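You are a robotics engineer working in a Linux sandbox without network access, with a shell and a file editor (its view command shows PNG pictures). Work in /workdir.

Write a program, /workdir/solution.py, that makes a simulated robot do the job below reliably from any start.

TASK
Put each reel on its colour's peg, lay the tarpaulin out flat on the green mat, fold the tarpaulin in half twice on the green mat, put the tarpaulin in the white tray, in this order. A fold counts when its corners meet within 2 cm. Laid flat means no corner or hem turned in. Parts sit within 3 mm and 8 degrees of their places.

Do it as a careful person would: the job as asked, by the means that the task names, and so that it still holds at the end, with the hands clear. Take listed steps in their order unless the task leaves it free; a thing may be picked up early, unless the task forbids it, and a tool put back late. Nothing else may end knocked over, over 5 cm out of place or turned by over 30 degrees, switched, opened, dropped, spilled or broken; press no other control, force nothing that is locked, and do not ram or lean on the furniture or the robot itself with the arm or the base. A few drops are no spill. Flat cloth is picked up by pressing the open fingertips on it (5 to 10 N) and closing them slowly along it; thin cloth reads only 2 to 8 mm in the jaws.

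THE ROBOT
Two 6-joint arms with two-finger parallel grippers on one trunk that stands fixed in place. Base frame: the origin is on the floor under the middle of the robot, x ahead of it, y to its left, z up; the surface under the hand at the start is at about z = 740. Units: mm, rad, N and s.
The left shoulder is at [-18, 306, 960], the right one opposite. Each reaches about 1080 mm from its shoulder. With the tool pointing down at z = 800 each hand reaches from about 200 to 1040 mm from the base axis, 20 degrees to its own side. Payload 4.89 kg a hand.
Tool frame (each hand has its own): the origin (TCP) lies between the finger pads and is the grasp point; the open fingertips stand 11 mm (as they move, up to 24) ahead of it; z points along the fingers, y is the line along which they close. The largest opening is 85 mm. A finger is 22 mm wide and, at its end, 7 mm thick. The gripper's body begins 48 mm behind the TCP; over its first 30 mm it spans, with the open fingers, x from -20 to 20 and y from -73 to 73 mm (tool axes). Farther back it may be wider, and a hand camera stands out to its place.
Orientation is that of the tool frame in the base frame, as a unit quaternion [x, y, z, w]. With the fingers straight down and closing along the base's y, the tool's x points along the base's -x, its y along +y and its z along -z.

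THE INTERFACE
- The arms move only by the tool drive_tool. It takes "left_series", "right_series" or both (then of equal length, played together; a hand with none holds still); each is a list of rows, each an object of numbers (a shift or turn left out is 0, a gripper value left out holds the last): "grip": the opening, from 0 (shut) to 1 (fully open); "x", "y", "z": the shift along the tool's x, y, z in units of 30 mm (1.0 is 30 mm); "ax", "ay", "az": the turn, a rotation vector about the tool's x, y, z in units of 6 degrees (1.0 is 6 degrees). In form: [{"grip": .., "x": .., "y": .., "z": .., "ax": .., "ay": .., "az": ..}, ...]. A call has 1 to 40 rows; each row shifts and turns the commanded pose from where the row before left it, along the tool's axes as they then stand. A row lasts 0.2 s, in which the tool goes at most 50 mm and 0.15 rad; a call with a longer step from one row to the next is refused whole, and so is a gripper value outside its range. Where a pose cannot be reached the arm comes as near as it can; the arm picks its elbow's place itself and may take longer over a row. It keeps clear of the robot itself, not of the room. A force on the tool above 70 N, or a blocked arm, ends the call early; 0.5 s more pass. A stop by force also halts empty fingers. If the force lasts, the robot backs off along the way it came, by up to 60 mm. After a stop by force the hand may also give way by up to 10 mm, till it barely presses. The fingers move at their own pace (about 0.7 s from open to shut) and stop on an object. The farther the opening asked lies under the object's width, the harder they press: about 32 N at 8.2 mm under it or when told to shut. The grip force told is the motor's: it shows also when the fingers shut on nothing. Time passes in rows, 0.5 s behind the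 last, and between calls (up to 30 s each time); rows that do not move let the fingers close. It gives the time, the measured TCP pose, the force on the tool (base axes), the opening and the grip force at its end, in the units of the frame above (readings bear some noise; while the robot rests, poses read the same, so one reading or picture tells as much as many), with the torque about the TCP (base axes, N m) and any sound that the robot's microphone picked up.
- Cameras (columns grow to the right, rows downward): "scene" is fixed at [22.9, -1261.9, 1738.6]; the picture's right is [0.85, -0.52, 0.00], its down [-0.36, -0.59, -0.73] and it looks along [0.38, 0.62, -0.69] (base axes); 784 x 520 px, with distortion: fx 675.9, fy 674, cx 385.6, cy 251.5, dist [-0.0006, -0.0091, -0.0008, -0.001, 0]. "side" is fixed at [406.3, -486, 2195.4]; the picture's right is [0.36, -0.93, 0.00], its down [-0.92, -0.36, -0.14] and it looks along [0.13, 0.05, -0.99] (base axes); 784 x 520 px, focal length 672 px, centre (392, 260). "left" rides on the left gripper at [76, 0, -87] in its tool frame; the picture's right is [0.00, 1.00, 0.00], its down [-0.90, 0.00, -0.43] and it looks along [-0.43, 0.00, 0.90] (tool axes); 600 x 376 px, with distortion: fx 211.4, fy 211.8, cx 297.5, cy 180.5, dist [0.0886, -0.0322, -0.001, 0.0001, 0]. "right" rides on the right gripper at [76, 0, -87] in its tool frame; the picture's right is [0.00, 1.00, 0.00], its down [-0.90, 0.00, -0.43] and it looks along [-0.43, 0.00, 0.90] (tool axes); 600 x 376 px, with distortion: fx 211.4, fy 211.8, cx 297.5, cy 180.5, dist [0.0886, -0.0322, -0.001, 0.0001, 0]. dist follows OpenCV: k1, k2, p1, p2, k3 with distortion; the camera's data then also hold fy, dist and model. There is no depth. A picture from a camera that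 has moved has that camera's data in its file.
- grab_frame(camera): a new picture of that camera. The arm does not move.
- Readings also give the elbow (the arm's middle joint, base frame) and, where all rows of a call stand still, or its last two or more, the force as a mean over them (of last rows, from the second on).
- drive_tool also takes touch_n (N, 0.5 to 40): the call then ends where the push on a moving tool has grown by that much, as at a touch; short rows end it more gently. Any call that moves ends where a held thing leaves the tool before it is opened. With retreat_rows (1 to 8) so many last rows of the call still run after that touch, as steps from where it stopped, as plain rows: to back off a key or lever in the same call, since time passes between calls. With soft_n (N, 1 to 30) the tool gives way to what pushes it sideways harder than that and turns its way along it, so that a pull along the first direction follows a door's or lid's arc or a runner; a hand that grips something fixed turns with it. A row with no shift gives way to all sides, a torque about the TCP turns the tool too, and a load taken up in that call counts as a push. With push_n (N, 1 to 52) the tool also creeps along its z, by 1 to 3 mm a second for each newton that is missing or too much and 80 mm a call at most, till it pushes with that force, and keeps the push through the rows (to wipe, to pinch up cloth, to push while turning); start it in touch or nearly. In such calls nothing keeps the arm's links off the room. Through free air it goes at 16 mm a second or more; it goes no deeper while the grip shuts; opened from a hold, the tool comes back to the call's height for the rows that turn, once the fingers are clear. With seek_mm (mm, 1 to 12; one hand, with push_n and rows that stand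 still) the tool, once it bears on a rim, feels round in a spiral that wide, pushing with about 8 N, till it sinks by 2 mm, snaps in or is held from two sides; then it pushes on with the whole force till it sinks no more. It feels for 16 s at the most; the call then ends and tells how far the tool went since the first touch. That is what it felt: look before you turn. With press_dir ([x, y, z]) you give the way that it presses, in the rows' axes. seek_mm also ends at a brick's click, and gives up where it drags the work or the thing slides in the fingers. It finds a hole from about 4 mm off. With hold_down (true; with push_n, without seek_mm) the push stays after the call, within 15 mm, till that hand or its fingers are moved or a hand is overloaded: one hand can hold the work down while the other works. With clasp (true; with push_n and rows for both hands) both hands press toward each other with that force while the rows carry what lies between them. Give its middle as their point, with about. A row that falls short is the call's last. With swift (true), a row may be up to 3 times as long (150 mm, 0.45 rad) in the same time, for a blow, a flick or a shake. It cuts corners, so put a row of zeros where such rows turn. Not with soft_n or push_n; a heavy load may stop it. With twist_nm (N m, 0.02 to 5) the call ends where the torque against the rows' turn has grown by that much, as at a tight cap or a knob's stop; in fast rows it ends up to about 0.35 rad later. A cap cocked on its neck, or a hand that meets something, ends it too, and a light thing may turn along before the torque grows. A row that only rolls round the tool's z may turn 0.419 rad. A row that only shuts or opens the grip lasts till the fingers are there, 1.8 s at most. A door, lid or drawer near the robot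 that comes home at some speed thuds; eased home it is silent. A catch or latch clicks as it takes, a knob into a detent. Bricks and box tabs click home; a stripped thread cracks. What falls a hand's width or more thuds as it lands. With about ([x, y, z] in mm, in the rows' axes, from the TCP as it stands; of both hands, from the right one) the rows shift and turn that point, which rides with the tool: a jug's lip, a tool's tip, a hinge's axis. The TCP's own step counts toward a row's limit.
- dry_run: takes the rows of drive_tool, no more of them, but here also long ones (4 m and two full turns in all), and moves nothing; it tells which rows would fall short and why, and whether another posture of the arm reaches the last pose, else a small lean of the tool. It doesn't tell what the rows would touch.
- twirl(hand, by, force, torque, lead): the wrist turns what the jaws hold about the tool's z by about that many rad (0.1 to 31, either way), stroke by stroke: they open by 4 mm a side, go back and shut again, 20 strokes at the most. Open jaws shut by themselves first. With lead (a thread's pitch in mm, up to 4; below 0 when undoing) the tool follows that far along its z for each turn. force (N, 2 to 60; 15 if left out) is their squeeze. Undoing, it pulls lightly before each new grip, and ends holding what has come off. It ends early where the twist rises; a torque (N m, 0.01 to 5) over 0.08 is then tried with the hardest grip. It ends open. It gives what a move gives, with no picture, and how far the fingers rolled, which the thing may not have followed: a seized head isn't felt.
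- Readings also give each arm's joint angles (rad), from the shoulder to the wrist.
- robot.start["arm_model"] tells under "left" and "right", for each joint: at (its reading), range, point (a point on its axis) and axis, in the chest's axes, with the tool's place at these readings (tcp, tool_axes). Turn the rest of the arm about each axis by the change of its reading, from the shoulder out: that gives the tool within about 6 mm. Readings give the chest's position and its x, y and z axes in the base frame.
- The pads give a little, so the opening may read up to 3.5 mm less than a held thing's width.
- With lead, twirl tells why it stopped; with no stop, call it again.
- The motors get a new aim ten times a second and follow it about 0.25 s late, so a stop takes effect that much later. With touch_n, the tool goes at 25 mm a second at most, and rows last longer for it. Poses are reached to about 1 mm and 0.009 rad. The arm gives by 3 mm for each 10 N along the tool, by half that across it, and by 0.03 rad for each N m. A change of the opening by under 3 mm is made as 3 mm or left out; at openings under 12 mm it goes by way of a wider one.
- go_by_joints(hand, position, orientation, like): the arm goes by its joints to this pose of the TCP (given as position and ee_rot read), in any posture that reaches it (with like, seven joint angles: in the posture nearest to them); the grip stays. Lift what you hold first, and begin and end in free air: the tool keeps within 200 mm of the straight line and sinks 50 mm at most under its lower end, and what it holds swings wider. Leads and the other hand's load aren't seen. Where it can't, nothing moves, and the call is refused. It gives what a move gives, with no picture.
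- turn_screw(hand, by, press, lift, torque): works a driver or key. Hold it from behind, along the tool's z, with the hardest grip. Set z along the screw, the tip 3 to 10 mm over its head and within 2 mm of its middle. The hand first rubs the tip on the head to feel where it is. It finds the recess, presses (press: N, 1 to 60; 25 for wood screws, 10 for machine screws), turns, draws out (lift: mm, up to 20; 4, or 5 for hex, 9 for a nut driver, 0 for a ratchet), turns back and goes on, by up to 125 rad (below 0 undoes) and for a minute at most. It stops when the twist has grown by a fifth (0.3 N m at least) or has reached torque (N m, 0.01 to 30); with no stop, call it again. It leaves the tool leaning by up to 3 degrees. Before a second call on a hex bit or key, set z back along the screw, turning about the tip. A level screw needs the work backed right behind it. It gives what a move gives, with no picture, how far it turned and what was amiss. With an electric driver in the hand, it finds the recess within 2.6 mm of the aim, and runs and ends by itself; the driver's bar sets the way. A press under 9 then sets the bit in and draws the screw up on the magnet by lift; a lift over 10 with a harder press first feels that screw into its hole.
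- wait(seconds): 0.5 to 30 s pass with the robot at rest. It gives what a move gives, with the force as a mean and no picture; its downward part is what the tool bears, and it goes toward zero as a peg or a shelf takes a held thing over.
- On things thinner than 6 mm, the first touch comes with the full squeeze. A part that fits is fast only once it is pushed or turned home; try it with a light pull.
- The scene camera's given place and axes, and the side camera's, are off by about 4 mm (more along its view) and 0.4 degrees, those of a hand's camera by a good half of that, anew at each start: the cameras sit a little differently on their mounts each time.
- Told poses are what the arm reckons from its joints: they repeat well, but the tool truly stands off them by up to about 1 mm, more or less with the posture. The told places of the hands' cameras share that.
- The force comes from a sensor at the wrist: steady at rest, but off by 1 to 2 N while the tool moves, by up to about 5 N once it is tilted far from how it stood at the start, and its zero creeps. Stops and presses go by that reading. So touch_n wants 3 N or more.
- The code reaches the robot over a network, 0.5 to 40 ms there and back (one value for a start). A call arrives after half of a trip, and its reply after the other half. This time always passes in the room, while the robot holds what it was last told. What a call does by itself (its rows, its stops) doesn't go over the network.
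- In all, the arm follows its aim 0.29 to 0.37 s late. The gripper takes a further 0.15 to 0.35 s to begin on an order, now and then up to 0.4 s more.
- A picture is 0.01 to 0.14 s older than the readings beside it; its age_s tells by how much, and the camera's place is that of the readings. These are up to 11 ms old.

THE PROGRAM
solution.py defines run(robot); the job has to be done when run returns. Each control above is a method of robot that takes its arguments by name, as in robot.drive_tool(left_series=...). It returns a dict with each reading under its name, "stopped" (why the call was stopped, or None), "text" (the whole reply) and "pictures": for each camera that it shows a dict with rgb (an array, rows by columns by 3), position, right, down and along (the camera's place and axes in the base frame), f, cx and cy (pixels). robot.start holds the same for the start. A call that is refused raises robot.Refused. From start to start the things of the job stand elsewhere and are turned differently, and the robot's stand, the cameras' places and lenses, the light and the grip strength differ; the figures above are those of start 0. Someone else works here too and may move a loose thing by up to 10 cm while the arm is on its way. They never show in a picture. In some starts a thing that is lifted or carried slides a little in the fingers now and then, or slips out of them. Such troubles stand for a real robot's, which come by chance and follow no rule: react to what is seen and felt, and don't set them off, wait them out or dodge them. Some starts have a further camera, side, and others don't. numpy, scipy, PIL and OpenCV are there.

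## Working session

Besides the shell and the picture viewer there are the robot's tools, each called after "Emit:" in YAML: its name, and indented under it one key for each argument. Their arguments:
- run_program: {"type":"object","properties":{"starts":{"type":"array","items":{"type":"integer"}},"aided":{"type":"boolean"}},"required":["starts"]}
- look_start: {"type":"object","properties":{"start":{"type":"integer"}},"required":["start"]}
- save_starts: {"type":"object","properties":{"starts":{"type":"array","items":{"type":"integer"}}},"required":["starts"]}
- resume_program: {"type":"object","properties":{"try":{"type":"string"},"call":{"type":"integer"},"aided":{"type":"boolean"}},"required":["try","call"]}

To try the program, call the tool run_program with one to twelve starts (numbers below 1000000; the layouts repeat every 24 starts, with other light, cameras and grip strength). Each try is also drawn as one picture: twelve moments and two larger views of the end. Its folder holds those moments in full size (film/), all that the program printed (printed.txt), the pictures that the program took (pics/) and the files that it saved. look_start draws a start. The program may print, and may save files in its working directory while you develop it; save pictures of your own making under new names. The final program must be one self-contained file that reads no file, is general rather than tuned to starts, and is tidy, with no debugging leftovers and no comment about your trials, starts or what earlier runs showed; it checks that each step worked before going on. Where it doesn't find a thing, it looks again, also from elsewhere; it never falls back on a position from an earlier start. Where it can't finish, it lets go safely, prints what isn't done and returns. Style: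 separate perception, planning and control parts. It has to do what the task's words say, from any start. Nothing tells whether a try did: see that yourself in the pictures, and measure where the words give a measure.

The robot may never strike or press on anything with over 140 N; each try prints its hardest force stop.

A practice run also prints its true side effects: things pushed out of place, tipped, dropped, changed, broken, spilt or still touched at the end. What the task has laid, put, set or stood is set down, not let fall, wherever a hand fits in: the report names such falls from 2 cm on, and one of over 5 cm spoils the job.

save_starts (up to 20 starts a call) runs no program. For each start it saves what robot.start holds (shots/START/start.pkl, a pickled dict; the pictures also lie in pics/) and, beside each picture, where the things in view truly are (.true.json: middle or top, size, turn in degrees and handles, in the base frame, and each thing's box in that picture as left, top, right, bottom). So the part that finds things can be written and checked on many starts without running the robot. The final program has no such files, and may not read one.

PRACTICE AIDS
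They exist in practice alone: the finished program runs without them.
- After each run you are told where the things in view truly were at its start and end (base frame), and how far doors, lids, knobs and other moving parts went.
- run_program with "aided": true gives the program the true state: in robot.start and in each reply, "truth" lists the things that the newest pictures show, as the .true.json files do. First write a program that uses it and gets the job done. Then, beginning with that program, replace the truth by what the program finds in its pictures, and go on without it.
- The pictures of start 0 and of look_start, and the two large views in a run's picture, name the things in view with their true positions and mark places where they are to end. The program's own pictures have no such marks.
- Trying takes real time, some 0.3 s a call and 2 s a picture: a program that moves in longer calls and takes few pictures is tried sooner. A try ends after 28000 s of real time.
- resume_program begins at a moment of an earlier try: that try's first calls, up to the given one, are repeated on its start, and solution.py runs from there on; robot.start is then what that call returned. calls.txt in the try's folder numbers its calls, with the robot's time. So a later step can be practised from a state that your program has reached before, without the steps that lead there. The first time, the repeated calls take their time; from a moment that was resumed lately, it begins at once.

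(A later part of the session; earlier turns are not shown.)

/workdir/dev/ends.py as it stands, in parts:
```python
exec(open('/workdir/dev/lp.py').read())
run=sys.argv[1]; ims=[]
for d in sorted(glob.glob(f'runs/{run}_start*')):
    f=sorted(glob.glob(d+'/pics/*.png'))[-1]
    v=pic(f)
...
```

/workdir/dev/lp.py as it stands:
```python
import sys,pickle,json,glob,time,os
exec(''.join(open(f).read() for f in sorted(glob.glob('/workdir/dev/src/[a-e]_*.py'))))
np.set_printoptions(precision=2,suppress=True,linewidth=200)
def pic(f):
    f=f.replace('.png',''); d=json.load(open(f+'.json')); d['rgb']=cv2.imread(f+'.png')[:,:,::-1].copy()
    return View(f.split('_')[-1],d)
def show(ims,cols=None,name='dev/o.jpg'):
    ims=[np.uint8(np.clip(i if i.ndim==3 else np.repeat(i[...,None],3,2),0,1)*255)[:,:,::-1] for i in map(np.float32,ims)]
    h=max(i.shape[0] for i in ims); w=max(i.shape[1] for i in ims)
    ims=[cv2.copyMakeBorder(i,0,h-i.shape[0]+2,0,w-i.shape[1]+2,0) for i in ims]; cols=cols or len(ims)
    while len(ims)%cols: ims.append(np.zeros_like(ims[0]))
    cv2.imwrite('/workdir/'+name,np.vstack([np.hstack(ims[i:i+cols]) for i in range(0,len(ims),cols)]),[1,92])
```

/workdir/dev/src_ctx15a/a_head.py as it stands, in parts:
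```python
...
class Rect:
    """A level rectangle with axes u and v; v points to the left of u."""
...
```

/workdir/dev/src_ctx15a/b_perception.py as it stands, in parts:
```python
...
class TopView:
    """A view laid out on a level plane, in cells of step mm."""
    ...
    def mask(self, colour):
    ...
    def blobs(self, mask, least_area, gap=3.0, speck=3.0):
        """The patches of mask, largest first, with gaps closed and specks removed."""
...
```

```bash
cd /workdir && grep -n "^def \|^class \|^[A-Z_]* = " dev/src/c_planning.py | sed -n 1,200p | awk -F: '{printf "%s:%s | ", $1, $2} END {print ""}' | cut -c1-6000; sed -n '/^def over_the_edge/,$p' dev/src/c_planning.py
```

```text
5:REEL_OPENING = 50.0 | 6:REEL_GRIP = 21.0 | 7:REEL_RELEASE = 38.0 | 8:REEL_CARRY_Z = PEG_TOP_Z + 10 + REEL_HEIGHT / 2 | 9:TIPPING_LEAN = 1.13 | 10:SLIDE_OPENING = 42.0 | 11:SLIDE_INSET = 34.0 | 12:FOLD_OPENING = 42.0 | 13:FOLD_INSET = 12.0 | 14:FOLD_SKEW = 0.3 | 15:TENT_HEIGHT = 50.0 | 16:LAY_LEAN = 0.5 | 17:LAY_HEIGHT = 7.0 | 18:OVERHANG = 25.0 | 19:HEM_INSET = 20.0 | 20:SCOOP_LEAN = 0.7 | 21:SCOOP_DEPTH = 40.0 | 22:SCOOP_GAP = 5.0 | 23:HEM_LEAN = 0.2 | 24:HEM_HEIGHT = 12.0 | 26:FALL_SHORT = (5.5, 2.5) | 27:HEM_RELEASE = 20.0 | 28:BAY_RELEASE = 34.0 | 29:HITCH = 130.0 | 30:DRAG_LEAN = 0.45 | 32:DRAG_MARKS = ((-100, 215, 25), (-50, 135, 50), (-25, 80, 50), (5, 20, 30), (64, -62, 20)) | 43:class Arm | 83:class Workspace | 145:def cheapest(options) | 150:def reel_pose(centre, axes) | 155:def camera_over(point, pose) | 160:def plan_reel(space, hands, reel, peg, others, tray) | 189:def rescue_pose(centre, yaw, lean=0.0) | 195:def past_walls(tray, reel, point) | 201:def finger_room(tray, reel, columns, centre, yaw, opening) | 214:def plan_rescue(space, hands, reel, upright, columns, tray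, tried) | 239:def plan_nudge(space, hands, reel, columns, tray) | 256:def _free_place(space, hand, leans, others) | 272:def trailing(now, spot, legs) | 286:def _press_paths(space, hand, points, angles) | 298:def plan_pull(space, now, goal) | 327:def slack(corners, size) | 333:def plan_stretch(space, sheet, size, axis) | 353:def track_poses(spot, axes, direction, track) | 359:def fold_line(sheet) | 375:def lower_layer_shift(sheet, direction) | 383:def hang_and_lay(hang, end) | 391:def fold_plans(space, sheet, reserve=0.0) | 418:def _fold_holds(space, hand, spot, inward, direction, track, reserve) | 429:def place_for_fold(space, now) | 445:def plan_shift(space, stages, lead) | 457:def near_hem(sheet) | 463:def over_the_edge(sheet, edge, side, overhangs) | 471:def hem_pose(grip, station) | 480:def hem_paths(grips, stations) | 484:def scoop(grasp) | 490:def closing(grasp) | 496:def hem_plans(space, asides, grasp, stations) | 511:def both_corners(sheet) | 516:def flap(sheet, grasp) | 521:def plan_landing(sheet, side) | 533:def fold_over(start, end, peak) | 542:def second_fold_plans(space, sheet, grasp, side) | 557:def corrected(plan, ahead, aside) | 564:def laid_in_the_bay(start, sheet, bay) | 577:def drawn_into_the_bay(start, aside, sheet, bay) | 591:def both_reach(space, bay) | 597:def stow_plans(space, sheet, grasp, bay) | 606:def plan_half_turn(space, now) | 
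def over_the_edge(sheet, edge, side, overhangs):
    """Where the sheet lies when its near corners, right and left, jut out so far over the table's edge at side."""
    hem = near_hem(sheet)
    angle = edge.angle + (overhangs[1] - overhangs[0]) / hem.size[1]
    placed = Rect(edge.at(-np.mean(overhangs), side), angle, hem.size)
    return Rect(placed.at(*hem.local(sheet.rect.centre)), sheet.rect.angle + wrap(angle - hem.angle), sheet.rect.size)


def hem_pose(grip, station):
    """A hand's pose at a station, whose point lies on the line through the lower fingertips, at the hem's middle."""
    way = heading(station.angle)
    inward = -grip.camera_side * left_of(way)
    axes = tilt(station.lean * way) @ pointing(bearing(inward), grip.slant * inward)
    jaws = math.cos(station.lean) * way + math.sin(station.lean) * UP
    return tips_at(station.point + grip.aside * left_of(way) + station.opening / 2 * jaws, axes, station.opening)


def hem_paths(grips, stations):
    return {hand: [hem_pose(grip, station) for station in stations] for hand, grip in grips.items()}


def scoop(grasp):
    """Stations that bring the open lower fingers under the jutting hem and lift it, up to the station grasp."""
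    return [Station(grasp.point + way * heading(grasp.angle) + height * UP, grasp.angle, grasp.lean, FULL_OPENING)
            for way, height in ((-45, 60), (-42, -SCOOP_DEPTH), (-2, -SCOOP_DEPTH), (-1, -14), (0, -4))]


def closing(grasp):
    """Stations that shut the jaws after the scoop, while the lower fingertips keep nearly still."""
    return [Station(grasp.point - 4 * share * UP, grasp.angle, grasp.lean, share * FULL_OPENING)
            for share in np.linspace(1, 0, 11)]


def hem_plans(space, asides, grasp, stations):
    """The ways in which the hands, {hand: place along the hem}, can scoop it up and carry it; upright ones first."""
    stations_all = scoop(grasp) + stations
    usable = []
    for hand, aside in asides.items():
        camera_sides = (np.sign(aside),) if len(asides) == 2 else (1, -1)
        grips = (Grip(aside, *way) for way in itertools.product(np.arange(-0.5, 0.66, 0.05), camera_sides))
        usable.append([grip for grip in grips if space.fits(hand, (hem_pose(grip, at) for at in stations_all))])
    for choice in sorted(itertools.product(*usable), key=lambda choice: sum(grip.slant ** 2 for grip in choice)):
        grips = dict(zip(asides, choice))
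        if len(grips) == 1 or all(space.gap(dict(zip(grips, poses))) > 12
                                  for poses in zip(*hem_paths(grips, stations_all).values())):
            yield HemPlan(grips, grasp, stations)


def both_corners(sheet):
    aside = near_hem(sheet).size[1] / 2 - HEM_INSET
    return {'left': aside, 'right': -aside}


def flap(sheet, grasp):
    """How far the hem will stand out beyond the fingertips, once it is folded over."""
    return (grasp.point - near_hem(sheet).centre) @ heading(grasp.angle) + SCOOP_GAP


def plan_landing(sheet, side):
    """Where the near hem is to fall in the second fold.

    A skewed sheet cannot meet exactly at both sides, so it is made to meet at side, where the loose corners are.
    """
    hem, near, far = near_hem(sheet), sheet.corners[[0, 3]], sheet.corners[[1, 2]]
    axis = bearing((far - near).sum(0))
    skew = wrap(axis - bearing(-left_of(near[1] - near[0] + far[1] - far[0])))
    corner = Rect(far[(side + 1) // 2], 2 * (axis - FOLD_SKEW * skew) - hem.angle, hem.size)
    return Rect(corner.at(-FALL_SHORT[0], -side * (hem.size[1] / 2 + FALL_SHORT[1])), corner.angle, hem.size)


def fold_over(start, end, peak):
    """Stations that take a hem from start up to the height peak, which sets the crease, and down to end."""
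    shape = [(0.04, 25, start.lean), (0.21, peak - 20, start.lean / 3), (0.29, peak, 0),
             (0.45, peak - 8, end.lean / 3), (0.69, peak - 40, end.lean / 1.5)]
    return [start] + [Station(at_height(start.point + share * (end.point - start.point), MAT_Z + height),
                              start.angle + share * wrap(end.angle - start.angle), lean)
                      for share, height, lean in shape] + [end]


def second_fold_plans(space, sheet, grasp, side):
    """The ways to fold the near hem onto the far one.

    Where an arm is too short for that, the sheet is first drawn to the mat's near edge and the hands lean forward.
    """
    landing = plan_landing(sheet, side)
    half = apart(landing.centre, near_hem(sheet).centre) / 2
    room = space.mat.local(landing.centre)[0] - half + space.mat.size[0] / 2
    for back, lean in [(0, -HEM_LEAN)] + [(room, lean) for lean in np.arange(-HEM_LEAN, 0.5, 0.1)]:
        shift = -back * heading(grasp.angle)
        start = grasp._replace(point=grasp.point + shift + 0.1 * back * UP)
        end = Station(landing.at(-flap(sheet, grasp), 0, MAT_Z + HEM_HEIGHT) + shift, landing.angle, lean)
        yield from hem_plans(space, both_corners(sheet), grasp, fold_over(start, end, half - flap(sheet, grasp)))


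def corrected(plan, ahead, aside):
    """The plan of a fold whose hem is to fall so much farther ahead and to the left."""
    end, peak = plan.stations[-1], max(station.point[2] for station in plan.stations) - MAT_Z
    end = end._replace(point=Rect(end.point, end.angle, (0, 0)).at(ahead, aside, end.point[2]))
    return plan._replace(stations=fold_over(plan.stations[0], end, peak + 0.6 * ahead))


def laid_in_the_bay(start, sheet, bay):
    """Stations that lift a sheet by its hem, carry it over the bay and draw it flat on the bay's floor."""
    askew = wrap(bearing(sheet.rect.centre - near_hem(sheet).centre) - start.angle)
    depths, sides = Rect(start.point, start.angle + askew, (0, 0)).local(sheet.corners).T
    hang = depths.max()
    clear = TRAY_RIM_Z + hang + 25
    lift = [Station(at_height(start.point + ahead * heading(start.angle), z), start.angle, start.lean)
            for ahead, z in ((5, TABLE_Z + 30), (60, TABLE_Z + hang), (90, clear))]
    landing = ((65, clear - TRAY_FLOOR_Z), (65, hang + 5), (37, hang - 12), (-5, hang - 50), (-35, 10))
    return lift + [Station(bay.at(ahead, -(sides.min() + sides.max()) / 2, TRAY_FLOOR_Z + height), bay.angle - askew,
                           start.lean) for ahead, height in landing]


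def drawn_into_the_bay(start, aside, sheet, bay):
    """Stations that draw a sheet by one corner over the mat and the tray's rim, so that it trails and stays flat."""
    angle, corner = start.angle, start.point + aside * left_of(heading(start.angle))
    diagonal = bearing(sheet.rect.centre - corner) - angle
    marks = [corner + 40 * (UP / 2 - left_of(heading(angle)))] + [bay.at(a, b, TABLE_Z + z) for a, b, z in DRAG_MARKS]
    stations = []
    for mark in marks:
        for place in np.linspace(corner, mark, 5)[1:]:
            angle -= (place - corner) @ left_of(heading(angle + diagonal)) / HITCH
            corner = place
            stations.append(Station(corner - aside * left_of(heading(angle)), angle, DRAG_LEAN))
    return stations


def both_reach(space, bay):
    """Whether both hands can hold a hem over the far end of the bay."""
    station = Station(bay.at(65, 0, TRAY_RIM_Z + 100), bay.angle, SCOOP_LEAN)
    return any(hem_plans(space, {'left': 70.0, 'right': -70.0}, station, []))


def stow_plans(space, sheet, grasp, bay):
    """The ways to get the folded sheet into the bay; hanging from one hand, it would curl up."""
    asides = both_corners(sheet)
    yield from hem_plans(space, asides, grasp, laid_in_the_bay(grasp, sheet, bay))
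    for hand in space.hands_near(bay.centre):
        yield from hem_plans(space, {hand: asides['right']}, grasp,
                             drawn_into_the_bay(grasp, asides['right'], sheet, bay))


def plan_half_turn(space, now):
    """One hand turns the folded sheet end for end, at the nearest place where it stays on the mat."""
    room = np.maximum(space.mat.size - length(now.size), 0) / 2
    centre = space.mat.at(*np.clip(space.mat.local(now.centre), -room, room))
    plans = (plan_shift(space, [now, Rect(centre, now.angle, now.size), Rect(centre, now.angle + half, now.size)], 0.0)
             for half in (math.pi, -math.pi))
    return next(filter(None, plans), None)
```

```bash
cd /workdir && sed -n '/def take_hem/,$p' dev/src/d_control.py; sed -n '/def let_slip/,/^    def [a-k]/p' dev/src/d_control.py | head -40; sed -n '/    def carry(/,/^    def /p' dev/src/d_control.py
```

```text
    def take_hem(self, plan, layers):
        """Scoop up the hem that juts out over the table's edge; returns whether so many layers are held."""
        stations = scoop(plan.grasp)
        self.rise(HANDS)
        self.travel({hand: path[0] for hand, path in hem_paths(plan.grips, stations).items()}, FULL_OPENING)
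        for part, step in ((stations[1:3], 15), (stations[3:], 8)):
            if not self.keeps_to(hem_paths(plan.grips, part), step):
                raise Failed('a hand did not get under the hem')
        self.work_jaws(plan.grips, closing(plan.grasp)[1:])
        return self.holds_cloth(plan.grips, layers * LAYER_READING)

    def leave_hem(self, plan):
        """Undo take_hem."""
        self.work_jaws(plan.grips, closing(plan.grasp)[-2::-1])
        self.follow(hem_paths(plan.grips, scoop(plan.grasp)[-2::-1]), 15)

    def lay_hem(self, plan):
        """Open the jaws over the lower fingers and draw these out nearly level, so that no layer falls short."""
        end = plan.stations[-1]
        self.work_jaws(plan.grips, [end._replace(opening=BAY_RELEASE * share) for share in (0.4, 0.7, 1)])
        away = [Station(end.point - back * heading(end.angle) + height * UP, end.angle, end.lean, BAY_RELEASE)
                for back, height in ((32, 2), (60, 45))]
        self.follow(hem_paths(plan.grips, away), 12)

    def work_jaws(self, grips, stations):
        rows = rows_along({hand: self.pose(hand) for hand in grips}, hem_paths(grips, stations), 20)
        for part in rows.values():
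            for row, station in zip(part, stations):
                row['grip'] = station.opening / FULL_OPENING
            part += [{'x': 0.0}] * 2
        self.drive(rows)

    def take_reel(self, hand, pose, opening=REEL_OPENING, spare=3.0):
        """Come down on the reel, grip it and lift it; a touch may stop the hand up to spare mm short of pose."""
        lift = REEL_CARRY_Z - MAT_Z - REEL_HEIGHT / 2
        self.travel({hand: raised(pose, lift)}, opening)
        self.follow({hand: [pose]}, 12, touch_n=8)
        short = self.pose(hand).p[2] - pose.p[2]
        if short < spare:
            self.grip([hand], REEL_GRIP)
        gripped = self.holds_reel(hand)
        if not gripped:
            self.grip([hand], opening)
        if self.follow({hand: [raised(pose, lift + short)]}, 20) or not self.holds_reel(hand):
            raise Failed('it slipped out of the fingers' if gripped else 'the fingers missed it')

    def holds_reel(self, hand):
        return REEL_HEIGHT - 2.5 < self.opening(hand) < 2 * REEL_RADIUS + 3

    def holds_reel_by_its_ends(self, hand):
        return self.opening(hand) < REEL_HEIGHT + 1

    def seat_reel(self, hand, pose):
        """Lower the reel over the peg, feeling for it if need be; returns whether it went all the way down."""
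        above = Pose(at_height(pose.p, self.pose(hand).p[2]), pose.R)
        self.travel({hand: above})
        self.follow({hand: [above]})
        for attempt in range(4):
            self.follow({hand: [raised(pose, -3)]}, 5, touch_n=4 + attempt)
            left = self.pose(hand).p[2] - pose.p[2]
            if left < 4 or not self.holds_reel(hand):
                return left < 4
            if attempt == 1 and left > PEG_TOP_Z - TRAY_FLOOR_Z - 4:
                self.hold_still([hand], 3, push_n=6, seek_mm=4, press_dir=list(-pose.R[2]))
        return False

    def set_down(self, hand, pose=None):
        """Lower what the hand holds, over pose if one is given, till it touches; let go and rise."""
        if pose:
            self.travel({hand: Pose(at_height(pose.p, self.pose(hand).p[2]), pose.R)})
            self.follow({hand: [raised(pose, SHALLOW_GRIP + 6)]}, 15)
        self.follow({hand: [raised(self.pose(hand), MAT_Z - self.tips(hand)[2])]}, 6, touch_n=3)
        self.grip([hand], REEL_RELEASE + 6)
        self.rise([hand])


def other_hand(hand):
    return HANDS[1 - HANDS.index(hand)]


    def let_slip(self, hands, opening):
        """Open the leaning fingers a little and draw them back, so that the cloth's end sinks flat."""
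        self.grip(hands, opening)
        poses = {hand: self.pose(hand) for hand in hands}
        self.follow({hand: [Pose(pose.p - 70 * pose.R[:, 2], pose.R)] for hand, pose in poses.items()}, 12)

    def reaches(self, paths):
        """Whether the hands can keep to the paths, once they are at their beginnings, without meeting the robot."""
        now = {hand: self.pose(hand) for hand in paths}
        routes = self.space.routes(now, {hand: path[0] for hand, path in paths.items()})
        rows = rows_along(now, {hand: routes[hand] + path[1:] for hand, path in paths.items()}, math.inf, math.inf)
        text = self.robot.dry_run(**{f'{hand}_series': part for hand, part in rows.items()})['text']
        short = [int(numbers.split()[-1]) for numbers in re.findall(r'short: row ([\d, ]*\d)', text)]
        return max(short, default=0) < len(next(iter(routes.values())))

    def take_hem(self, plan, layers):
        """Scoop up the hem that juts out over the table's edge; returns whether so many layers are held."""
        stations = scoop(plan.grasp)
        self.rise(HANDS)
        self.travel({hand: path[0] for hand, path in hem_paths(plan.grips, stations).items()}, FULL_OPENING)
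        for part, step in ((stations[1:3], 15), (stations[3:], 8)):
            if not self.keeps_to(hem_paths(plan.grips, part), step):
                raise Failed('a hand did not get under the hem')
        self.work_jaws(plan.grips, closing(plan.grasp)[1:])
        return self.holds_cloth(plan.grips, layers * LAYER_READING)

    def leave_hem(self, plan):
        """Undo take_hem."""
        self.work_jaws(plan.grips, closing(plan.grasp)[-2::-1])
        self.follow(hem_paths(plan.grips, scoop(plan.grasp)[-2::-1]), 15)

    def lay_hem(self, plan):
        """Open the jaws over the lower fingers and draw these out nearly level, so that no layer falls short."""
        end = plan.stations[-1]
        self.work_jaws(plan.grips, [end._replace(opening=BAY_RELEASE * share) for share in (0.4, 0.7, 1)])
        away = [Station(end.point - back * heading(end.angle) + height * UP, end.angle, end.lean, BAY_RELEASE)
                for back, height in ((32, 2), (60, 45))]
        self.follow(hem_paths(plan.grips, away), 12)

    def work_jaws(self, grips, stations):
    def carry(self, paths):
        """Take the held cloth along the paths, with a halt before it comes down; returns whether it is still held.

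        If it is not, the hands go back the way they came.
        """
        paths = {hand: [self.pose(hand)] + path for hand, path in paths.items()}
        lead = next(iter(paths))
        points = np.array([pose.p for pose in paths[lead]])
        halt = np.flatnonzero(points[:, 2] > points[:, 2].max() - 5)[-1] + 1
        for part in (slice(1, halt), slice(halt, None)):
            if not (self.keeps_to({hand: path[part] for hand, path in paths.items()}, LAY_STEP)
                    and self.holds_cloth(paths)):
                away = np.linalg.norm(points - self.pose(lead).p, axis=1)
                leg = np.argmin(away[:-1] + away[1:] - np.linalg.norm(np.diff(points, axis=0), axis=1))
                self.follow({hand: path[leg::-1] for hand, path in paths.items()}, LAY_STEP)
                return False
        return True

    def tent(self, plan):
```

```bash
cd /workdir && ls runs/064_start2417/pics/*.png | xargs -n1 basename | tr '\n' ' '; cat > dev/seq.py <<'E'
exec(open('/workdir/dev/lp.py').read())
# seq.py RUN N starts... : rectified views of the last N free-hand pictures
run=sys.argv[1]; N=int(sys.argv[2]); ims=[]
def tile(f,size=(180,230),step=0.75,z=748):
    v=pic(f)
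    if v.position[2]<950: return None
    t=TopView(v,Rect(np.array(v.position[:2]),0,(700,700)),z,2.0)
    b=t.blobs(t.mask('blue'),8000)
    if not b: return None
    r=cv2.minAreaRect(np.float32(b[0].outline[:,:2]))
    if max(r[1])>230: return None
    ang=np.radians(r[2]); 
    if r[1][0]>r[1][1]: ang+=np.pi/2
    ang=(ang+np.pi/2)%np.pi-np.pi/2
    t=TopView(v,Rect(np.array(r[0]),ang,size),z,step)
    im=t.rgb/np.percentile(t.rgb[t.mask('blue')].max(-1),95)*0.95
    im=np.float32(np.clip(im,0,1)).copy()
    for k in range(0,size[0],10): im[int(k/step),:6]=(1,0,0); im[int(k/step),-6:]=(1,0,0)
    cv2.putText(im,f.split('start')[-1].replace('/pics/',' ')[:-4],(60,16),0,.5,(1,0,0),2)
    return im
for d in [f'runs/{run}_start{s}' for s in sys.argv[3:]] or sorted(glob.glob(f'runs/{run}_start*')):
    row=[t for t in map(tile,sorted(glob.glob(d+'/pics/*.png'))[-9:]) if t is not None][-N:]
    ims+=[np.zeros_like(row[0])]*(N-len(row))+row
show(ims,N)
E
python3 dev/seq.py 064 5 2413 2416 2417 2418 2421
```

```text
000_left.png 000_right.png 000_scene.png 000_side.png 004_left.png 006_right.png 009_right.png 011_right.png 014_right.png 018_left.png 020_left.png 023_left.png 025_left.png 028_left.png 038_left.png 040_left.png 067_left.png 075_left.png 083_left.png 085_left.png 093_left.png 100_left.png 102_left.png 104_left.png 111_left.png 118_left.png 121_left.png 128_left.png 134_left.png 137_left.png 145_left.png 156_left.png 157_right.png 165_left.png 174_left.png 176_left.png 183_left.png 192_right.png 196_right.png 201_left.png 204_left.png 212_left.png 219_left.png 233_left.png 
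```

View /workdir/dev/o.jpg

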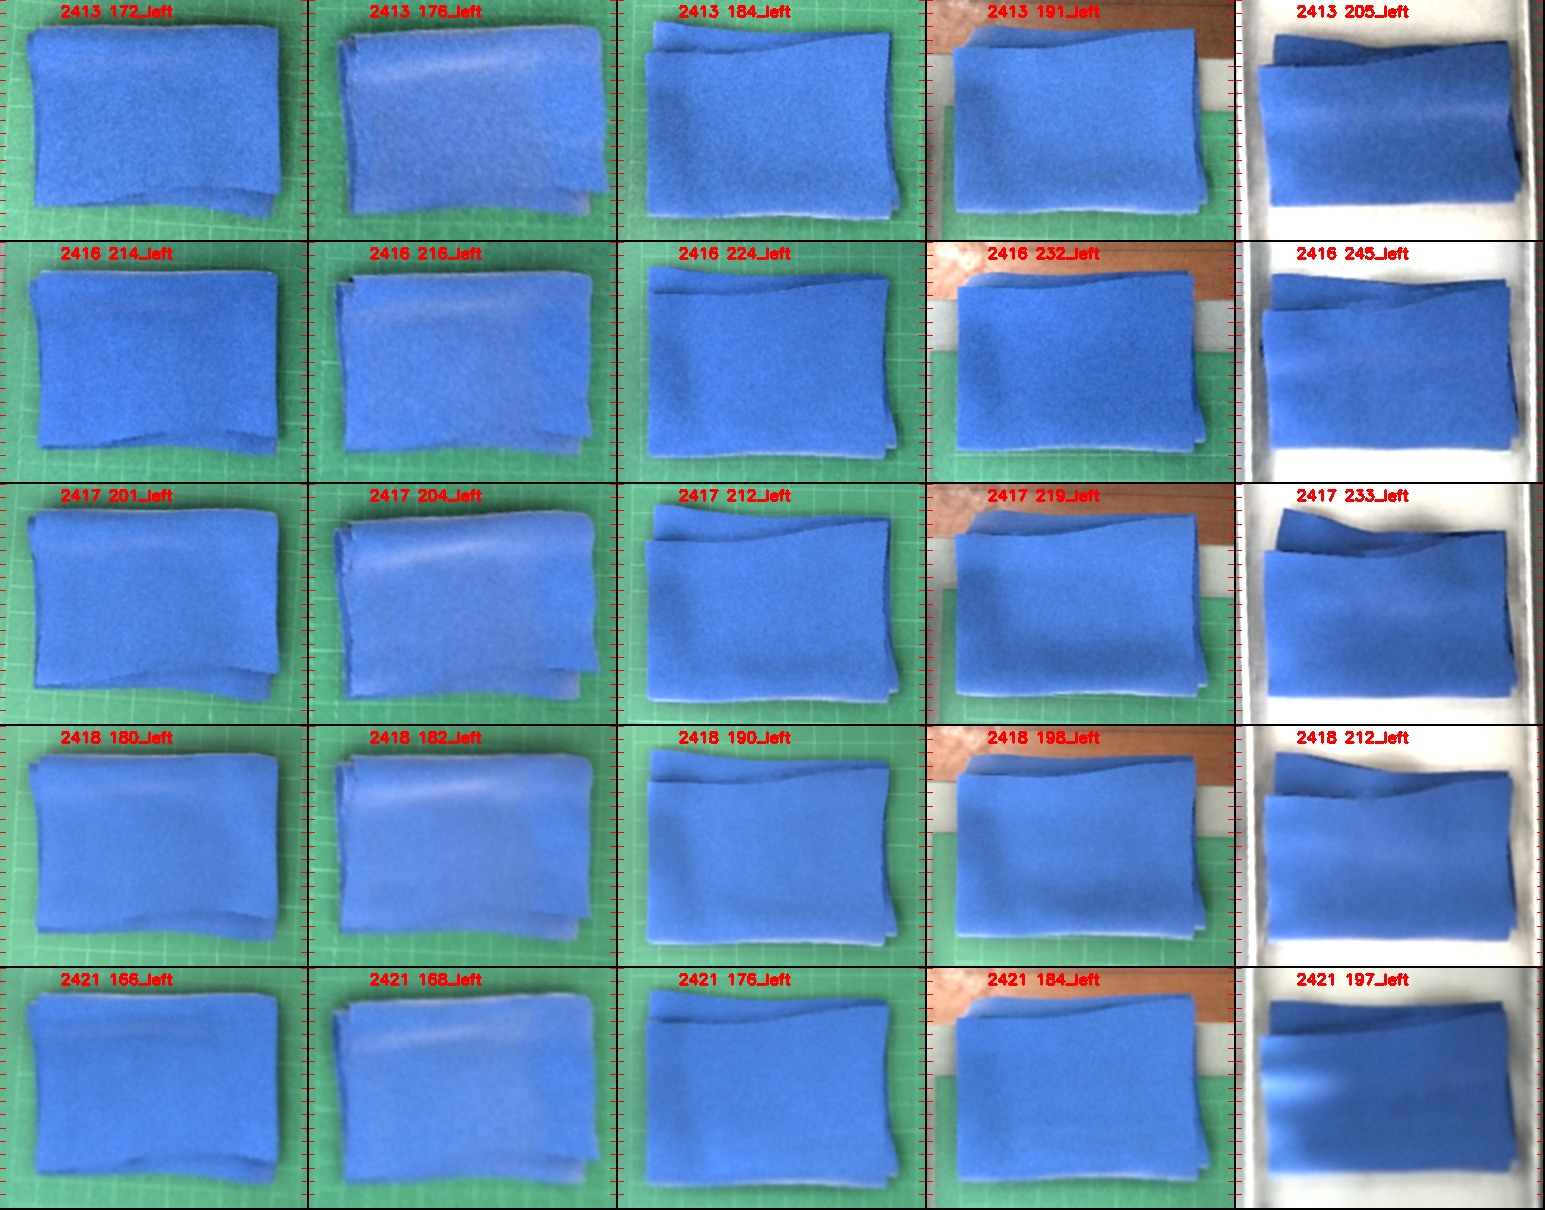

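```bash
cd /workdir && cat dev/src/z_harness.py; echo ------; cat dev/v0.py; echo ------; ls -t dev/*.py | head -30 | tr '\n' ' '; echo; cat dev/gaps.py
```

```text
# ---------------------------------------------------------------- dev harness
import time as _time, traceback as _tb, pickle as _pk
np.set_printoptions(precision=1, suppress=True, linewidth=200)
_STARTS = [(555,-81),(559,399),(459,456),(562,486),(453,476),(442,472),(488,478),(481,432),(565,346),(635,371),(571,491),(631,499),(443,407),(504,473),(480,364),(618,452),(569,317),(485,430),(555,294),(427,363),(548,463),(434,354),(480,447),(593,432)]
def log(*a):
    with open('log.txt', 'a') as f: print(*a, file=f)
class _Robot:
    def __init__(s, r):
        s.r = r; s.start = r.start; s.Refused = r.Refused; s.truth = r.start.get('truth'); s.n = 0; s.t0 = _time.time(); s.clock = 0
    def __getattr__(s, k):
        f = getattr(s.r, k)
        def call(**kw):
            s.n += 1
            r = f(**kw)
            s.clock = r.get('clock', s.clock)
            if r.get('truth'): s.truth = r['truth']
            hs = [h for h in HANDS if f'{h}_series' in kw]
            if k == 'dry_run': log('  dry', r['text'][:150].replace('\n', ' | ')); s.n -= 1
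            elif k == 'grab_frame': log(f'  #{s.n} grab {kw["camera"]}')
            else: log(f'  #{s.n} t{s.clock} r{_time.time()-s.t0:.0f} {len(kw[hs[0]+"_series"]) if hs else k} rows', {a: b for a, b in kw.items() if 'series' not in a}, *[(h[0], r[h+'_position'], r[h+'_force'], r[h+'_opening']) for h in hs], ('STOP ' + r['stopped'][:150]) if r.get('stopped') else '')
            return r
        return call
    def thing(s, name):
        return next((t for t in s.truth or [] if t['name'] == name), None)
def _tarp(R, tag):
    t = R.thing('tarpaulin')
    if not t: return
    c = np.array(t['own_corners'])
    g = {f'{i}{j}': (c[i]-c[j]).round().astype(int).tolist() for i in range(4) for j in range(i+1, 4) if np.linalg.norm(c[i]-c[j]) < 100}
    log('TARP', tag, c.astype(int).tolist(), 'top', t['top_z'], 'open', t['lies_open'], g, 'MAX', round(max([np.linalg.norm(v) for v in g.values()] + [0]), 1))
def _after(cls, name, fn):
    old = getattr(cls, name)
    def new(self, *a, **k):
        r = old(self, *a, **k); fn(self, r, *a, **k); return r
    setattr(cls, name, new)
def _before(cls, name, fn):
    old = getattr(cls, name)
    def new(self, *a, **k):
        fn(self, *a, **k); return old(self, *a, **k)
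    setattr(cls, name, new)
def _rect(r): return f'[{r.centre[:2]} {math.degrees(r.angle):.1f} {r.size}]'
def _m(job, r, exp):
    log('SHEET', job.folds_done, _rect(job.sheet.rect), 'exp', _rect(exp), job.sheet.corners[:, :2].round().astype(int).tolist())
    _tarp(job.rig.robot, f'f{job.folds_done}')
_after(Job, 'measure', _m)
_after(Job, 'survey', lambda j, r: log('SURVEY mat', _rect(j.space.mat), 'limit', round(j.space.limit), 'bay', _rect(j.tray.bay), 'tray', _rect(j.tray.outline), {k: v[:2] for k, v in j.reels.items()}))
_after(Job, 'calibrate', lambda j, r, h: log('CALIB', h, j.rig.mounts.get(h), {k: v[:2] for k, v in j.pegs.items()}))
def _tk(rig, hand, pose, opening=None, spare=None):
    t = [x['centre'] for x in rig.robot.truth or [] if 'reel' in x['name'] and apart(x['centre'], pose.p) < 20]
    log('TAKE', hand, pose.p, np.degrees(yaw_and_lean(pose.R)[0]).round(), 'true', t)
_before(Rig, 'take_reel', _tk)
_after(Rig, 'seat_reel', lambda rig, r, hand, pose: log('SEAT', r, pose.p, rig.pose(hand).p - pose.p))
_before(Rig, 'slide', lambda rig, p, opening=0: log('SLIDE', {h: (q[0].p[:2], q[-1].p[:2]) for h, q in p.paths.items()}, _rect(p.result)))
def _pn(rig, r, p):
    log('PINCH', r, {h: (p.spots[h][:2], round(math.degrees(yaw_and_lean(p.axes[h])[0])), (yaw_and_lean(p.axes[h])[1][:2]*10).round(), rig.opening(h), rig.tips(h) - p.spots[h]) for h in p.spots}, 'dir', round(math.degrees(bearing(p.direction)), 1), np.array(p.track)[[2, -1], 0])
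    rig.last_plan = p
_after(Rig, 'pinch', _pn)
WATCH = False
def _true_gaps(rig, plan):
    t = rig.robot.thing('tarpaulin')
    if not t: return None
    c = np.array(t['own_corners'], float)
    tips = {h: rig.tips(h) for h in HANDS}
    along = unit(at_height(tips['left'] - tips['right'], 0)); d = left_of(along) * math.copysign(1, left_of(along) @ plan.direction)
    return [((x - tips['right']) @ along, (x - tips['right']) @ d, x[2] - MAT_Z) for x in c]
def _cg(job, r, plan):
    tg = _true_gaps(job.rig, plan)
    log('TENT', job.folds_done, 'seen', None if r is None else r.round(1).tolist(), 'true', None if tg is None else np.array(tg).round(1).tolist(), 'span', round(apart(job.rig.tips('left'), job.rig.tips('right')), 1), 'open', [job.rig.opening(h) for h in HANDS])
_after(Job, 'corner_gaps', _cg)
_before(Job, 'rescue', lambda j, c, sq, up: log('RESCUE', c, _rect(sq), up))
_after(Rig, 'press', lambda rig, r, poses, o, f: log('PRESS', o, f, {h[0]: (rig.force(h), (rig.pose(h).R.T @ rig.readings[h + '_torque'] * 1000).round(), round(rig.tips(h)[2] - MAT_Z, 1), round(1000 * rig.pose(h).R[2, 1])) for h in poses}))
_after(Rig, 'tauten', lambda rig, r, spots: log('TAUT', length(r['left']), rig.force('left'), rig.force('right')))
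_co = Job.corner_offset
def _co2(j, plan, side):
    r = _co(j, plan, side); log('OFFS', side, r and r[0], 'other', r and round(r[1], 1), 'flap', round(flap(j.sheet, plan.grasp), 1), 'lean', plan.stations[-1].lean); return r
Job.corner_offset = _co2
_after(Rig, 'take_hem', lambda rig, r, plan, n: log('HOLD', r, {k: np.round(v, 1) for k, v in plan.grips.items()}, 'open', [rig.opening(h) for h in HANDS]))
_before(Job, 'fold_again', lambda j: log('SHIFT', j.lower_shift, j.open_side))
_print = print
def print(*a, **k):
    _print(*a, **k)
    if 'file' not in k: log('PRINT', *a)
_run = run
def run(robot):
    k = min(range(24), key=lambda i: apart(_STARTS[i], robot.start['left_position']))
    v = variant(k); globals().update(v)
    log('LAYOUT', k, v, _time.strftime('%H:%M:%S'))
    R = _Robot(robot)
    try: (globals().get('experiment') or _run)(R)
    except Exception: log('CRASH', _tb.format_exc()); _print('CRASH')
    log('END', _time.strftime('%H:%M:%S'), R.clock)
------
def variant(k): return {}
------
dev/seq.py dev/ends.py dev/final_064.py dev/v_flap.py dev/v_skew.py dev/stag.py dev/f1b.py dev/f1.py dev/crease.py dev/final_059.py dev/v6.py dev/t42.py dev/t41.py dev/t40.py dev/gaps.py dev/t32.py dev/v5.py dev/_x.py dev/x14.py dev/x13.py dev/callno.py dev/t31.py dev/t30.py dev/x12.py dev/t29.py dev/t28.py dev/xlib.py dev/x11.py dev/v4.py dev/x9.py 
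import sys,re,glob,numpy as np
def nums(s): return [float(x) for x in re.findall(r'-?\d+\.?\d*(?:e-?\d+)?', s)]
for r in sorted(sum((glob.glob(f'runs/{a}_*') for a in sys.argv[1:]),[])):
    L=open(r+'/log.txt').read().split('\n')
    T=[l for l in L if l.startswith('TARP f2')]
    f1=[l for l in L if l.startswith('TARP f1')]
    s=''
    if T:
        c0=np.array(nums(T[0][8:])[:12]).reshape(4,3); order=np.argsort(-c0[:,2],kind='stable')
        def rel(l,sg):
            c=np.array(nums(l[8:])[:12]).reshape(4,3); x=(c-c.mean(0))[order]*sg; return f'{x[:,0].round().astype(int).tolist()} {x[:,1].round().astype(int).tolist()}'
        s=rel(T[0],-1)+' -> '+rel(T[-1],1)+' top '+str(nums(T[-1][8:])[12])
    print(r[9:],'f1',f1[0].split('MAX')[1] if f1 else '','f2',''.join(l.split('MAX')[1] for l in T),s,'holds',[l.split()[1][0] for l in L if l.startswith('HOLD')],'offs',sum(l.startswith('OFFS') for l in L),'dry',sum('dry' in l for l in L),[l[6:50] for l in L if l.startswith(('PRINT','CRASH')) and 'reel' not in l])
```

```bash
cd /workdir && sed -n '/^def find_sheet/,/^def find_table_edge/p' dev/src/b_perception.py; sed -n '/^def find_corner/,/^def find_crease/p' dev/src/b_perception.py; sed -n '/def measure/,/def lay_out/p' dev/src/e_job.py; sed -n '/^def near_hem/,/^def over_the_edge/p' dev/src/c_planning.py; grep -n "def straightened" -A12 dev/src/*.py; grep -n "def sheet_facing" -A10 dev/src/*.py
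```

```text
def find_sheet(view, expected, z):
    """The tarpaulin near the expected rectangle, with its axes named as those of that rectangle."""
    top = TopView(view, expected.grown(170), z)
    patches = top.blobs(top.mask('blue'), 6000, gap=5, speck=0)
    if not patches:
        return None
    outline = patches[0].outline
    rect = Rect.around(outline).facing(expected.u)
    corners = np.array([corner_of(outline, heading(rect.angle + (2 * k - 3) * math.pi / 4)) for k in range(4)])
    return sheet_with(corners, outline)


def sheet_with(corners, outline):
    along_u = (corners[1] + corners[2] - corners[0] - corners[3]) / 2
    along_v = (corners[2] + corners[3] - corners[0] - corners[1]) / 2
    rect = Rect(corners.mean(0), bearing(along_u - left_of(along_v)), (length(along_u), length(along_v)))
    return Sheet(rect, corners, outline)


def straightened(sheet, lengths):
    """The sheet as it would lie if its near hem did not droop, with the right and the left side of these lengths."""
    corners = sheet.corners.copy()
    for near, far, side in zip((0, 3), (1, 2), lengths):
        corners[near] = corners[far] + unit(corners[near] - corners[far]) * side
    return sheet_with(corners, sheet.outline)


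def sheet_facing(sheet, direction):
    """The same sheet, with its axes and corners renamed so that u is nearest to direction."""
    rect = sheet.rect.facing(direction)
    quarters = round((rect.angle - sheet.rect.angle) / (math.pi / 2))
    return sheet._replace(rect=rect, corners=np.roll(sheet.corners, -quarters, axis=0))


def find_corner(view, guess, outward):
    """The corner of the tarpaulin that lies near guess beside the shut fingers, or None."""
    top = TopView(view.past_fingertips(), Rect(guess, 0.0, (130, 130)), guess[2], 0.7)
    patches = top.blobs(top.mask('blue'), 500, gap=3, speck=0)
    corner = corner_of(patches[0].outline, outward) if patches else None
    return corner if patches and apart(corner, guess) < 45 else None


def find_crease(view, held, side):
    """Where along u the cloth that hangs from the fingertips at held will crease, seen at this side; or None."""
    top = TopView(view.past_fingertips(), Rect(held.at(-70, 0), held.angle, (220, 140)), MAT_Z + 8, 0.7)
    patches = top.blobs(top.mask('blue'), 500, gap=3, speck=0)
    beside = [ahead for patch in patches[:1] for ahead, aside in held.local(patch.outline) if 0 < side * aside < 15]
    return min(beside) + BULGE if beside else None


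def find_corner(view, guess, outward):
    """The corner of the tarpaulin that lies near guess beside the shut fingers, or None."""
    top = TopView(view.past_fingertips(), Rect(guess, 0.0, (130, 130)), guess[2], 0.7)
    patches = top.blobs(top.mask('blue'), 500, gap=3, speck=0)
    corner = corner_of(patches[0].outline, outward) if patches else None
    return corner if patches and apart(corner, guess) < 45 else None


def find_crease(view, held, side):
    def measure(self, expected):
        """Look at the tarpaulin as a whole."""
        def whole_sheet(view):
            sheet = find_sheet(view, expected, MAT_Z + 1.5 * 2 ** self.folds_done)
            return sheet if sheet and view.project(sheet.rect.grown(8).corners() + MAT_Z * UP)[1].all() else None

        depth = np.ptp(self.space.mat.local(expected.corners())[:, 0])
        self.sheet = self.search(whole_sheet, expected.centre, 1.15 * depth + 85, 'the tarpaulin')

    def slide(self, plan):
        if not plan:
            raise Failed('the hands cannot reach the tarpaulin where they would have to')
        self.rig.slide(plan)
        self.measure(plan.result)

    def arrange(self):
        """Smooth and move the sheet till it lies flat on the mat where both hands can fold it; returns that plan."""
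        mat = self.space.mat
        for _ in range(12):
            short = slack(self.sheet.corners, TARP_SIZE).max(1)
            on_mat = mat.margin(self.sheet.corners) > 2
            stretch = short.max() > FLAT and plan_stretch(self.space, self.sheet, TARP_SIZE, short.argmax())
            for fold in fold_plans(self.space, self.sheet) if on_mat and short.max() <= FLAT else ():
                if self.rig.reaches(fold.paths):
                    return fold
            place = not stretch and place_for_fold(self.space, self.sheet.rect)
            self.slide(stretch or place and plan_pull(self.space, self.sheet.rect, place))
        raise Failed('it does not lie flat on the mat')

    def lay_out(self):
def near_hem(sheet):
    """The frame that has its origin in the middle of the sheet's first hem, with u pointing into the sheet."""
    right, left = sheet.corners[[0, 3]]
    return Rect((right + left) / 2, bearing(-left_of(left - right)), (0, apart(right, left)))


def over_the_edge(sheet, edge, side, overhangs):
dev/src/b_perception.py:363:def straightened(sheet, lengths):
dev/src/b_perception.py-364-    """The sheet as it would lie if its near hem did not droop, with the right and the left side of these lengths."""
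dev/src/b_perception.py-365-    corners = sheet.corners.copy()
dev/src/b_perception.py-366-    for near, far, side in zip((0, 3), (1, 2), lengths):
dev/src/b_perception.py-367-        corners[near] = corners[far] + unit(corners[near] - corners[far]) * side
dev/src/b_perception.py-368-    return sheet_with(corners, sheet.outline)
dev/src/b_perception.py-369-
dev/src/b_perception.py-370-
dev/src/b_perception.py-371-def sheet_facing(sheet, direction):
dev/src/b_perception.py-372-    """The same sheet, with its axes and corners renamed so that u is nearest to direction."""
dev/src/b_perception.py-373-    rect = sheet.rect.facing(direction)
dev/src/b_perception.py-374-    quarters = round((rect.angle - sheet.rect.angle) / (math.pi / 2))
dev/src/b_perception.py-375-    return sheet._replace(rect=rect, corners=np.roll(sheet.corners, -quarters, axis=0))
dev/src/b_perception.py:371:def sheet_facing(sheet, direction):
dev/src/b_perception.py-372-    """The same sheet, with its axes and corners renamed so that u is nearest to direction."""
dev/src/b_perception.py-373-    rect = sheet.rect.facing(direction)
dev/src/b_perception.py-374-    quarters = round((rect.angle - sheet.rect.angle) / (math.pi / 2))
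dev/src/b_perception.py-375-    return sheet._replace(rect=rect, corners=np.roll(sheet.corners, -quarters, axis=0))
dev/src/b_perception.py-376-
dev/src/b_perception.py-377-
dev/src/b_perception.py-378-def find_corner(view, guess, outward):
dev/src/b_perception.py-379-    """The corner of the tarpaulin that lies near guess beside the shut fingers, or None."""
dev/src/b_perception.py-380-    top = TopView(view.past_fingertips(), Rect(guess, 0.0, (130, 130)), guess[2], 0.7)
dev/src/b_perception.py-381-    patches = top.blobs(top.mask('blue'), 500, gap=3, speck=0)
```

```bash
cd /workdir && python3 - <<'E'
from PIL import Image
fs=['165_left','176_left','183_left','192_right','196_right','201_left']
W=Image.new('RGB',(1800,752))
for i,f in enumerate(fs):
    W.paste(Image.open(f'runs/064_start2417/pics/{f}.png').convert('RGB'),(600*(i%3),376*(i//3)))
W.save('dev/o.jpg',quality=90)
E
cat dev/v_flap.py; cat dev/xlib.py; cat dev/callno.py; cat dev/x14.py | head -50
```

```text
def variant(k):
    if k not in (5, 13, 11, 15): return {}
    real = flap
    log('FAKE flap +13')
    return {'flap': lambda *a: real(*a) + 13}

# ---- resume helpers
import re as _re, os as _os, json as _json
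def _nums(s): return [float(x) for x in _re.findall(r'-?\d+\.?\d*(?:e-?\d+)?', s)]
def run(robot):
    n = int(_os.path.basename(_os.getcwd())[:3]); k = int(_os.getcwd().split('start')[1])
    P = dict(DEFAULTS); P.update(PARAMS.get(n, {})); globals()['P'] = P
    log('LAYOUT', k % 24, PARAMS.get(n, {}), _time.strftime('%H:%M:%S'))
    R = _Robot(robot)
    job = Job(R)
    start = _pk.load(open(f'/workdir/shots/{k % 24}/start.pkl', 'rb'))
    for l in open(f'/workdir/runs/{PARENT}_start{k}/log.txt'):
        if l.startswith('CALIB') and 'None' not in l: job.rig.mounts[l.split()[1]] = np.array(_nums(l[:l.index('{')]))
        if l.startswith('SURVEY'):
            x = _nums(l); mat = Rect(x[:2], math.radians(x[2]), MAT_SIZE)
            job.space = job.rig.space = Workspace(start, mat, mat.at(0, x[5] - 100))
            job.tray = Tray(Rect(x[11:13], math.radians(x[13]), TRAY_SIZE), Rect(x[6:8], math.radians(x[8]), BAY_SIZE))
        if l.startswith('SHEET 1') and job.sheet is None:
            x = _nums(l); c = np.array([[x[11 + 2 * i], x[12 + 2 * i], 0] for i in range(4)])
            job.sheet = Sheet(Rect(x[1:3], math.radians(x[3]), x[4:6]), c, c)
    job.hands = job.space.hands_near(job.space.mat.centre)
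    job.folds_done = 1; job.open_side = job.sheet and -job.sheet.rect.u; job.lower_shift = 10 * job.space.mat.u; globals().update(P)
    try: experiment(job)
    except Exception: log('CRASH', _tb.format_exc()); _print('CRASH')
    log('END', _time.strftime('%H:%M:%S'), R.clock)
def snap(job, tag, cams=('scene',)):
    for c in cams: job.rig.view(c)
    _tarp(job.rig.robot, tag)
def true_corners(job):
    return np.array([at_height(c, 0) for c in job.rig.robot.thing('tarpaulin')['own_corners']], float)
import sys,re
for run in sys.argv[1:]:
    L=open(f'{run}/log.txt').read().split('\n')
    hs=[i for i,l in enumerate(L) if l.startswith('HOLD True')]
    if len(hs)<2: continue
    i=max(j for j in range(hs[-1]) if L[j].startswith('SHEET 2'))
    t=next(re.search(r' t([\d.]+)',L[j])[1] for j in range(i,0,-1) if re.match(r'\s+#\d+ t',L[j]))
    C=[l.split() for l in open(f'{run}/calls.txt')]
    n=next(int(c[0]) for c in C if abs(float(c[1])-float(t))<0.06)
    k=max(j for j in range(hs[-1]+1))
    t2=next(re.search(r' t([\d.]+)',L[j])[1] for j in range(hs[-1],0,-1) if re.match(r'\s+#\d+ t',L[j]))
    n2=next(int(c[0]) for c in C if abs(float(c[1])-float(t2))<0.06)
    print(run,'at edge',n,'holding',n2,[l[l.index('MAX'):] for l in L if l.startswith('TARP f2')])
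PARENT = '046'
DEFAULTS = {'REL': 16.0, 'LOOSE': 7, 'OV': 0, 'WAY': [(35, 2), (60, 40)], 'STEP': 12}
PARAMS = {51: {'REL': 12, 'WAY': [(0, -3), (35, -1), (60, 40)], 'STEP': 7}, 52: {'REL': 22, 'WAY': [(35, 2), (60, 40)], 'STEP': 7}}
def setup(job):
    k = _os.getcwd().split('start')[1]
    L = open(f'/workdir/runs/{PARENT}_start{k}/log.txt').read().split('\n')
    hs = [i for i, l in enumerate(L) if l.startswith('HOLD True')]
    x = _nums(L[max(j for j in range(hs[-1]) if L[j].startswith('SHEET 2'))])
    job.folds_done = 2
    job.measure(Rect(x[1:3], math.radians(x[3]), x[4:6]))
    job.open_side = true_corners(job).mean(0) - job.sheet.rect.centre
def experiment(job):
    rig = job.rig
    setup(job)
    bay, overhangs = job.tray.bay.facing(job.space.mat.u), np.full(2, OVERHANG + OV)
    overhangs += np.array([LOOSE, 0])[::job.loose_side()]
    log('LOOSE', job.loose_side(), overhangs)
    plan = job.carry_by_hem(overhangs, lambda grasp: stow_plans(job.space, job.sheet, grasp, bay))
    snap(job, 'held')
    rig.grip(plan.grips, REL)
    poses = {h: rig.pose(h) for h in plan.grips}
    way = heading(plan.stations[-1].angle)
    rig.follow({h: [Pose(pose.p - a * way + b * UP, pose.R) for a, b in WAY] for h, pose in poses.items()}, STEP)
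    job.measure(bay.grown(-10))
```

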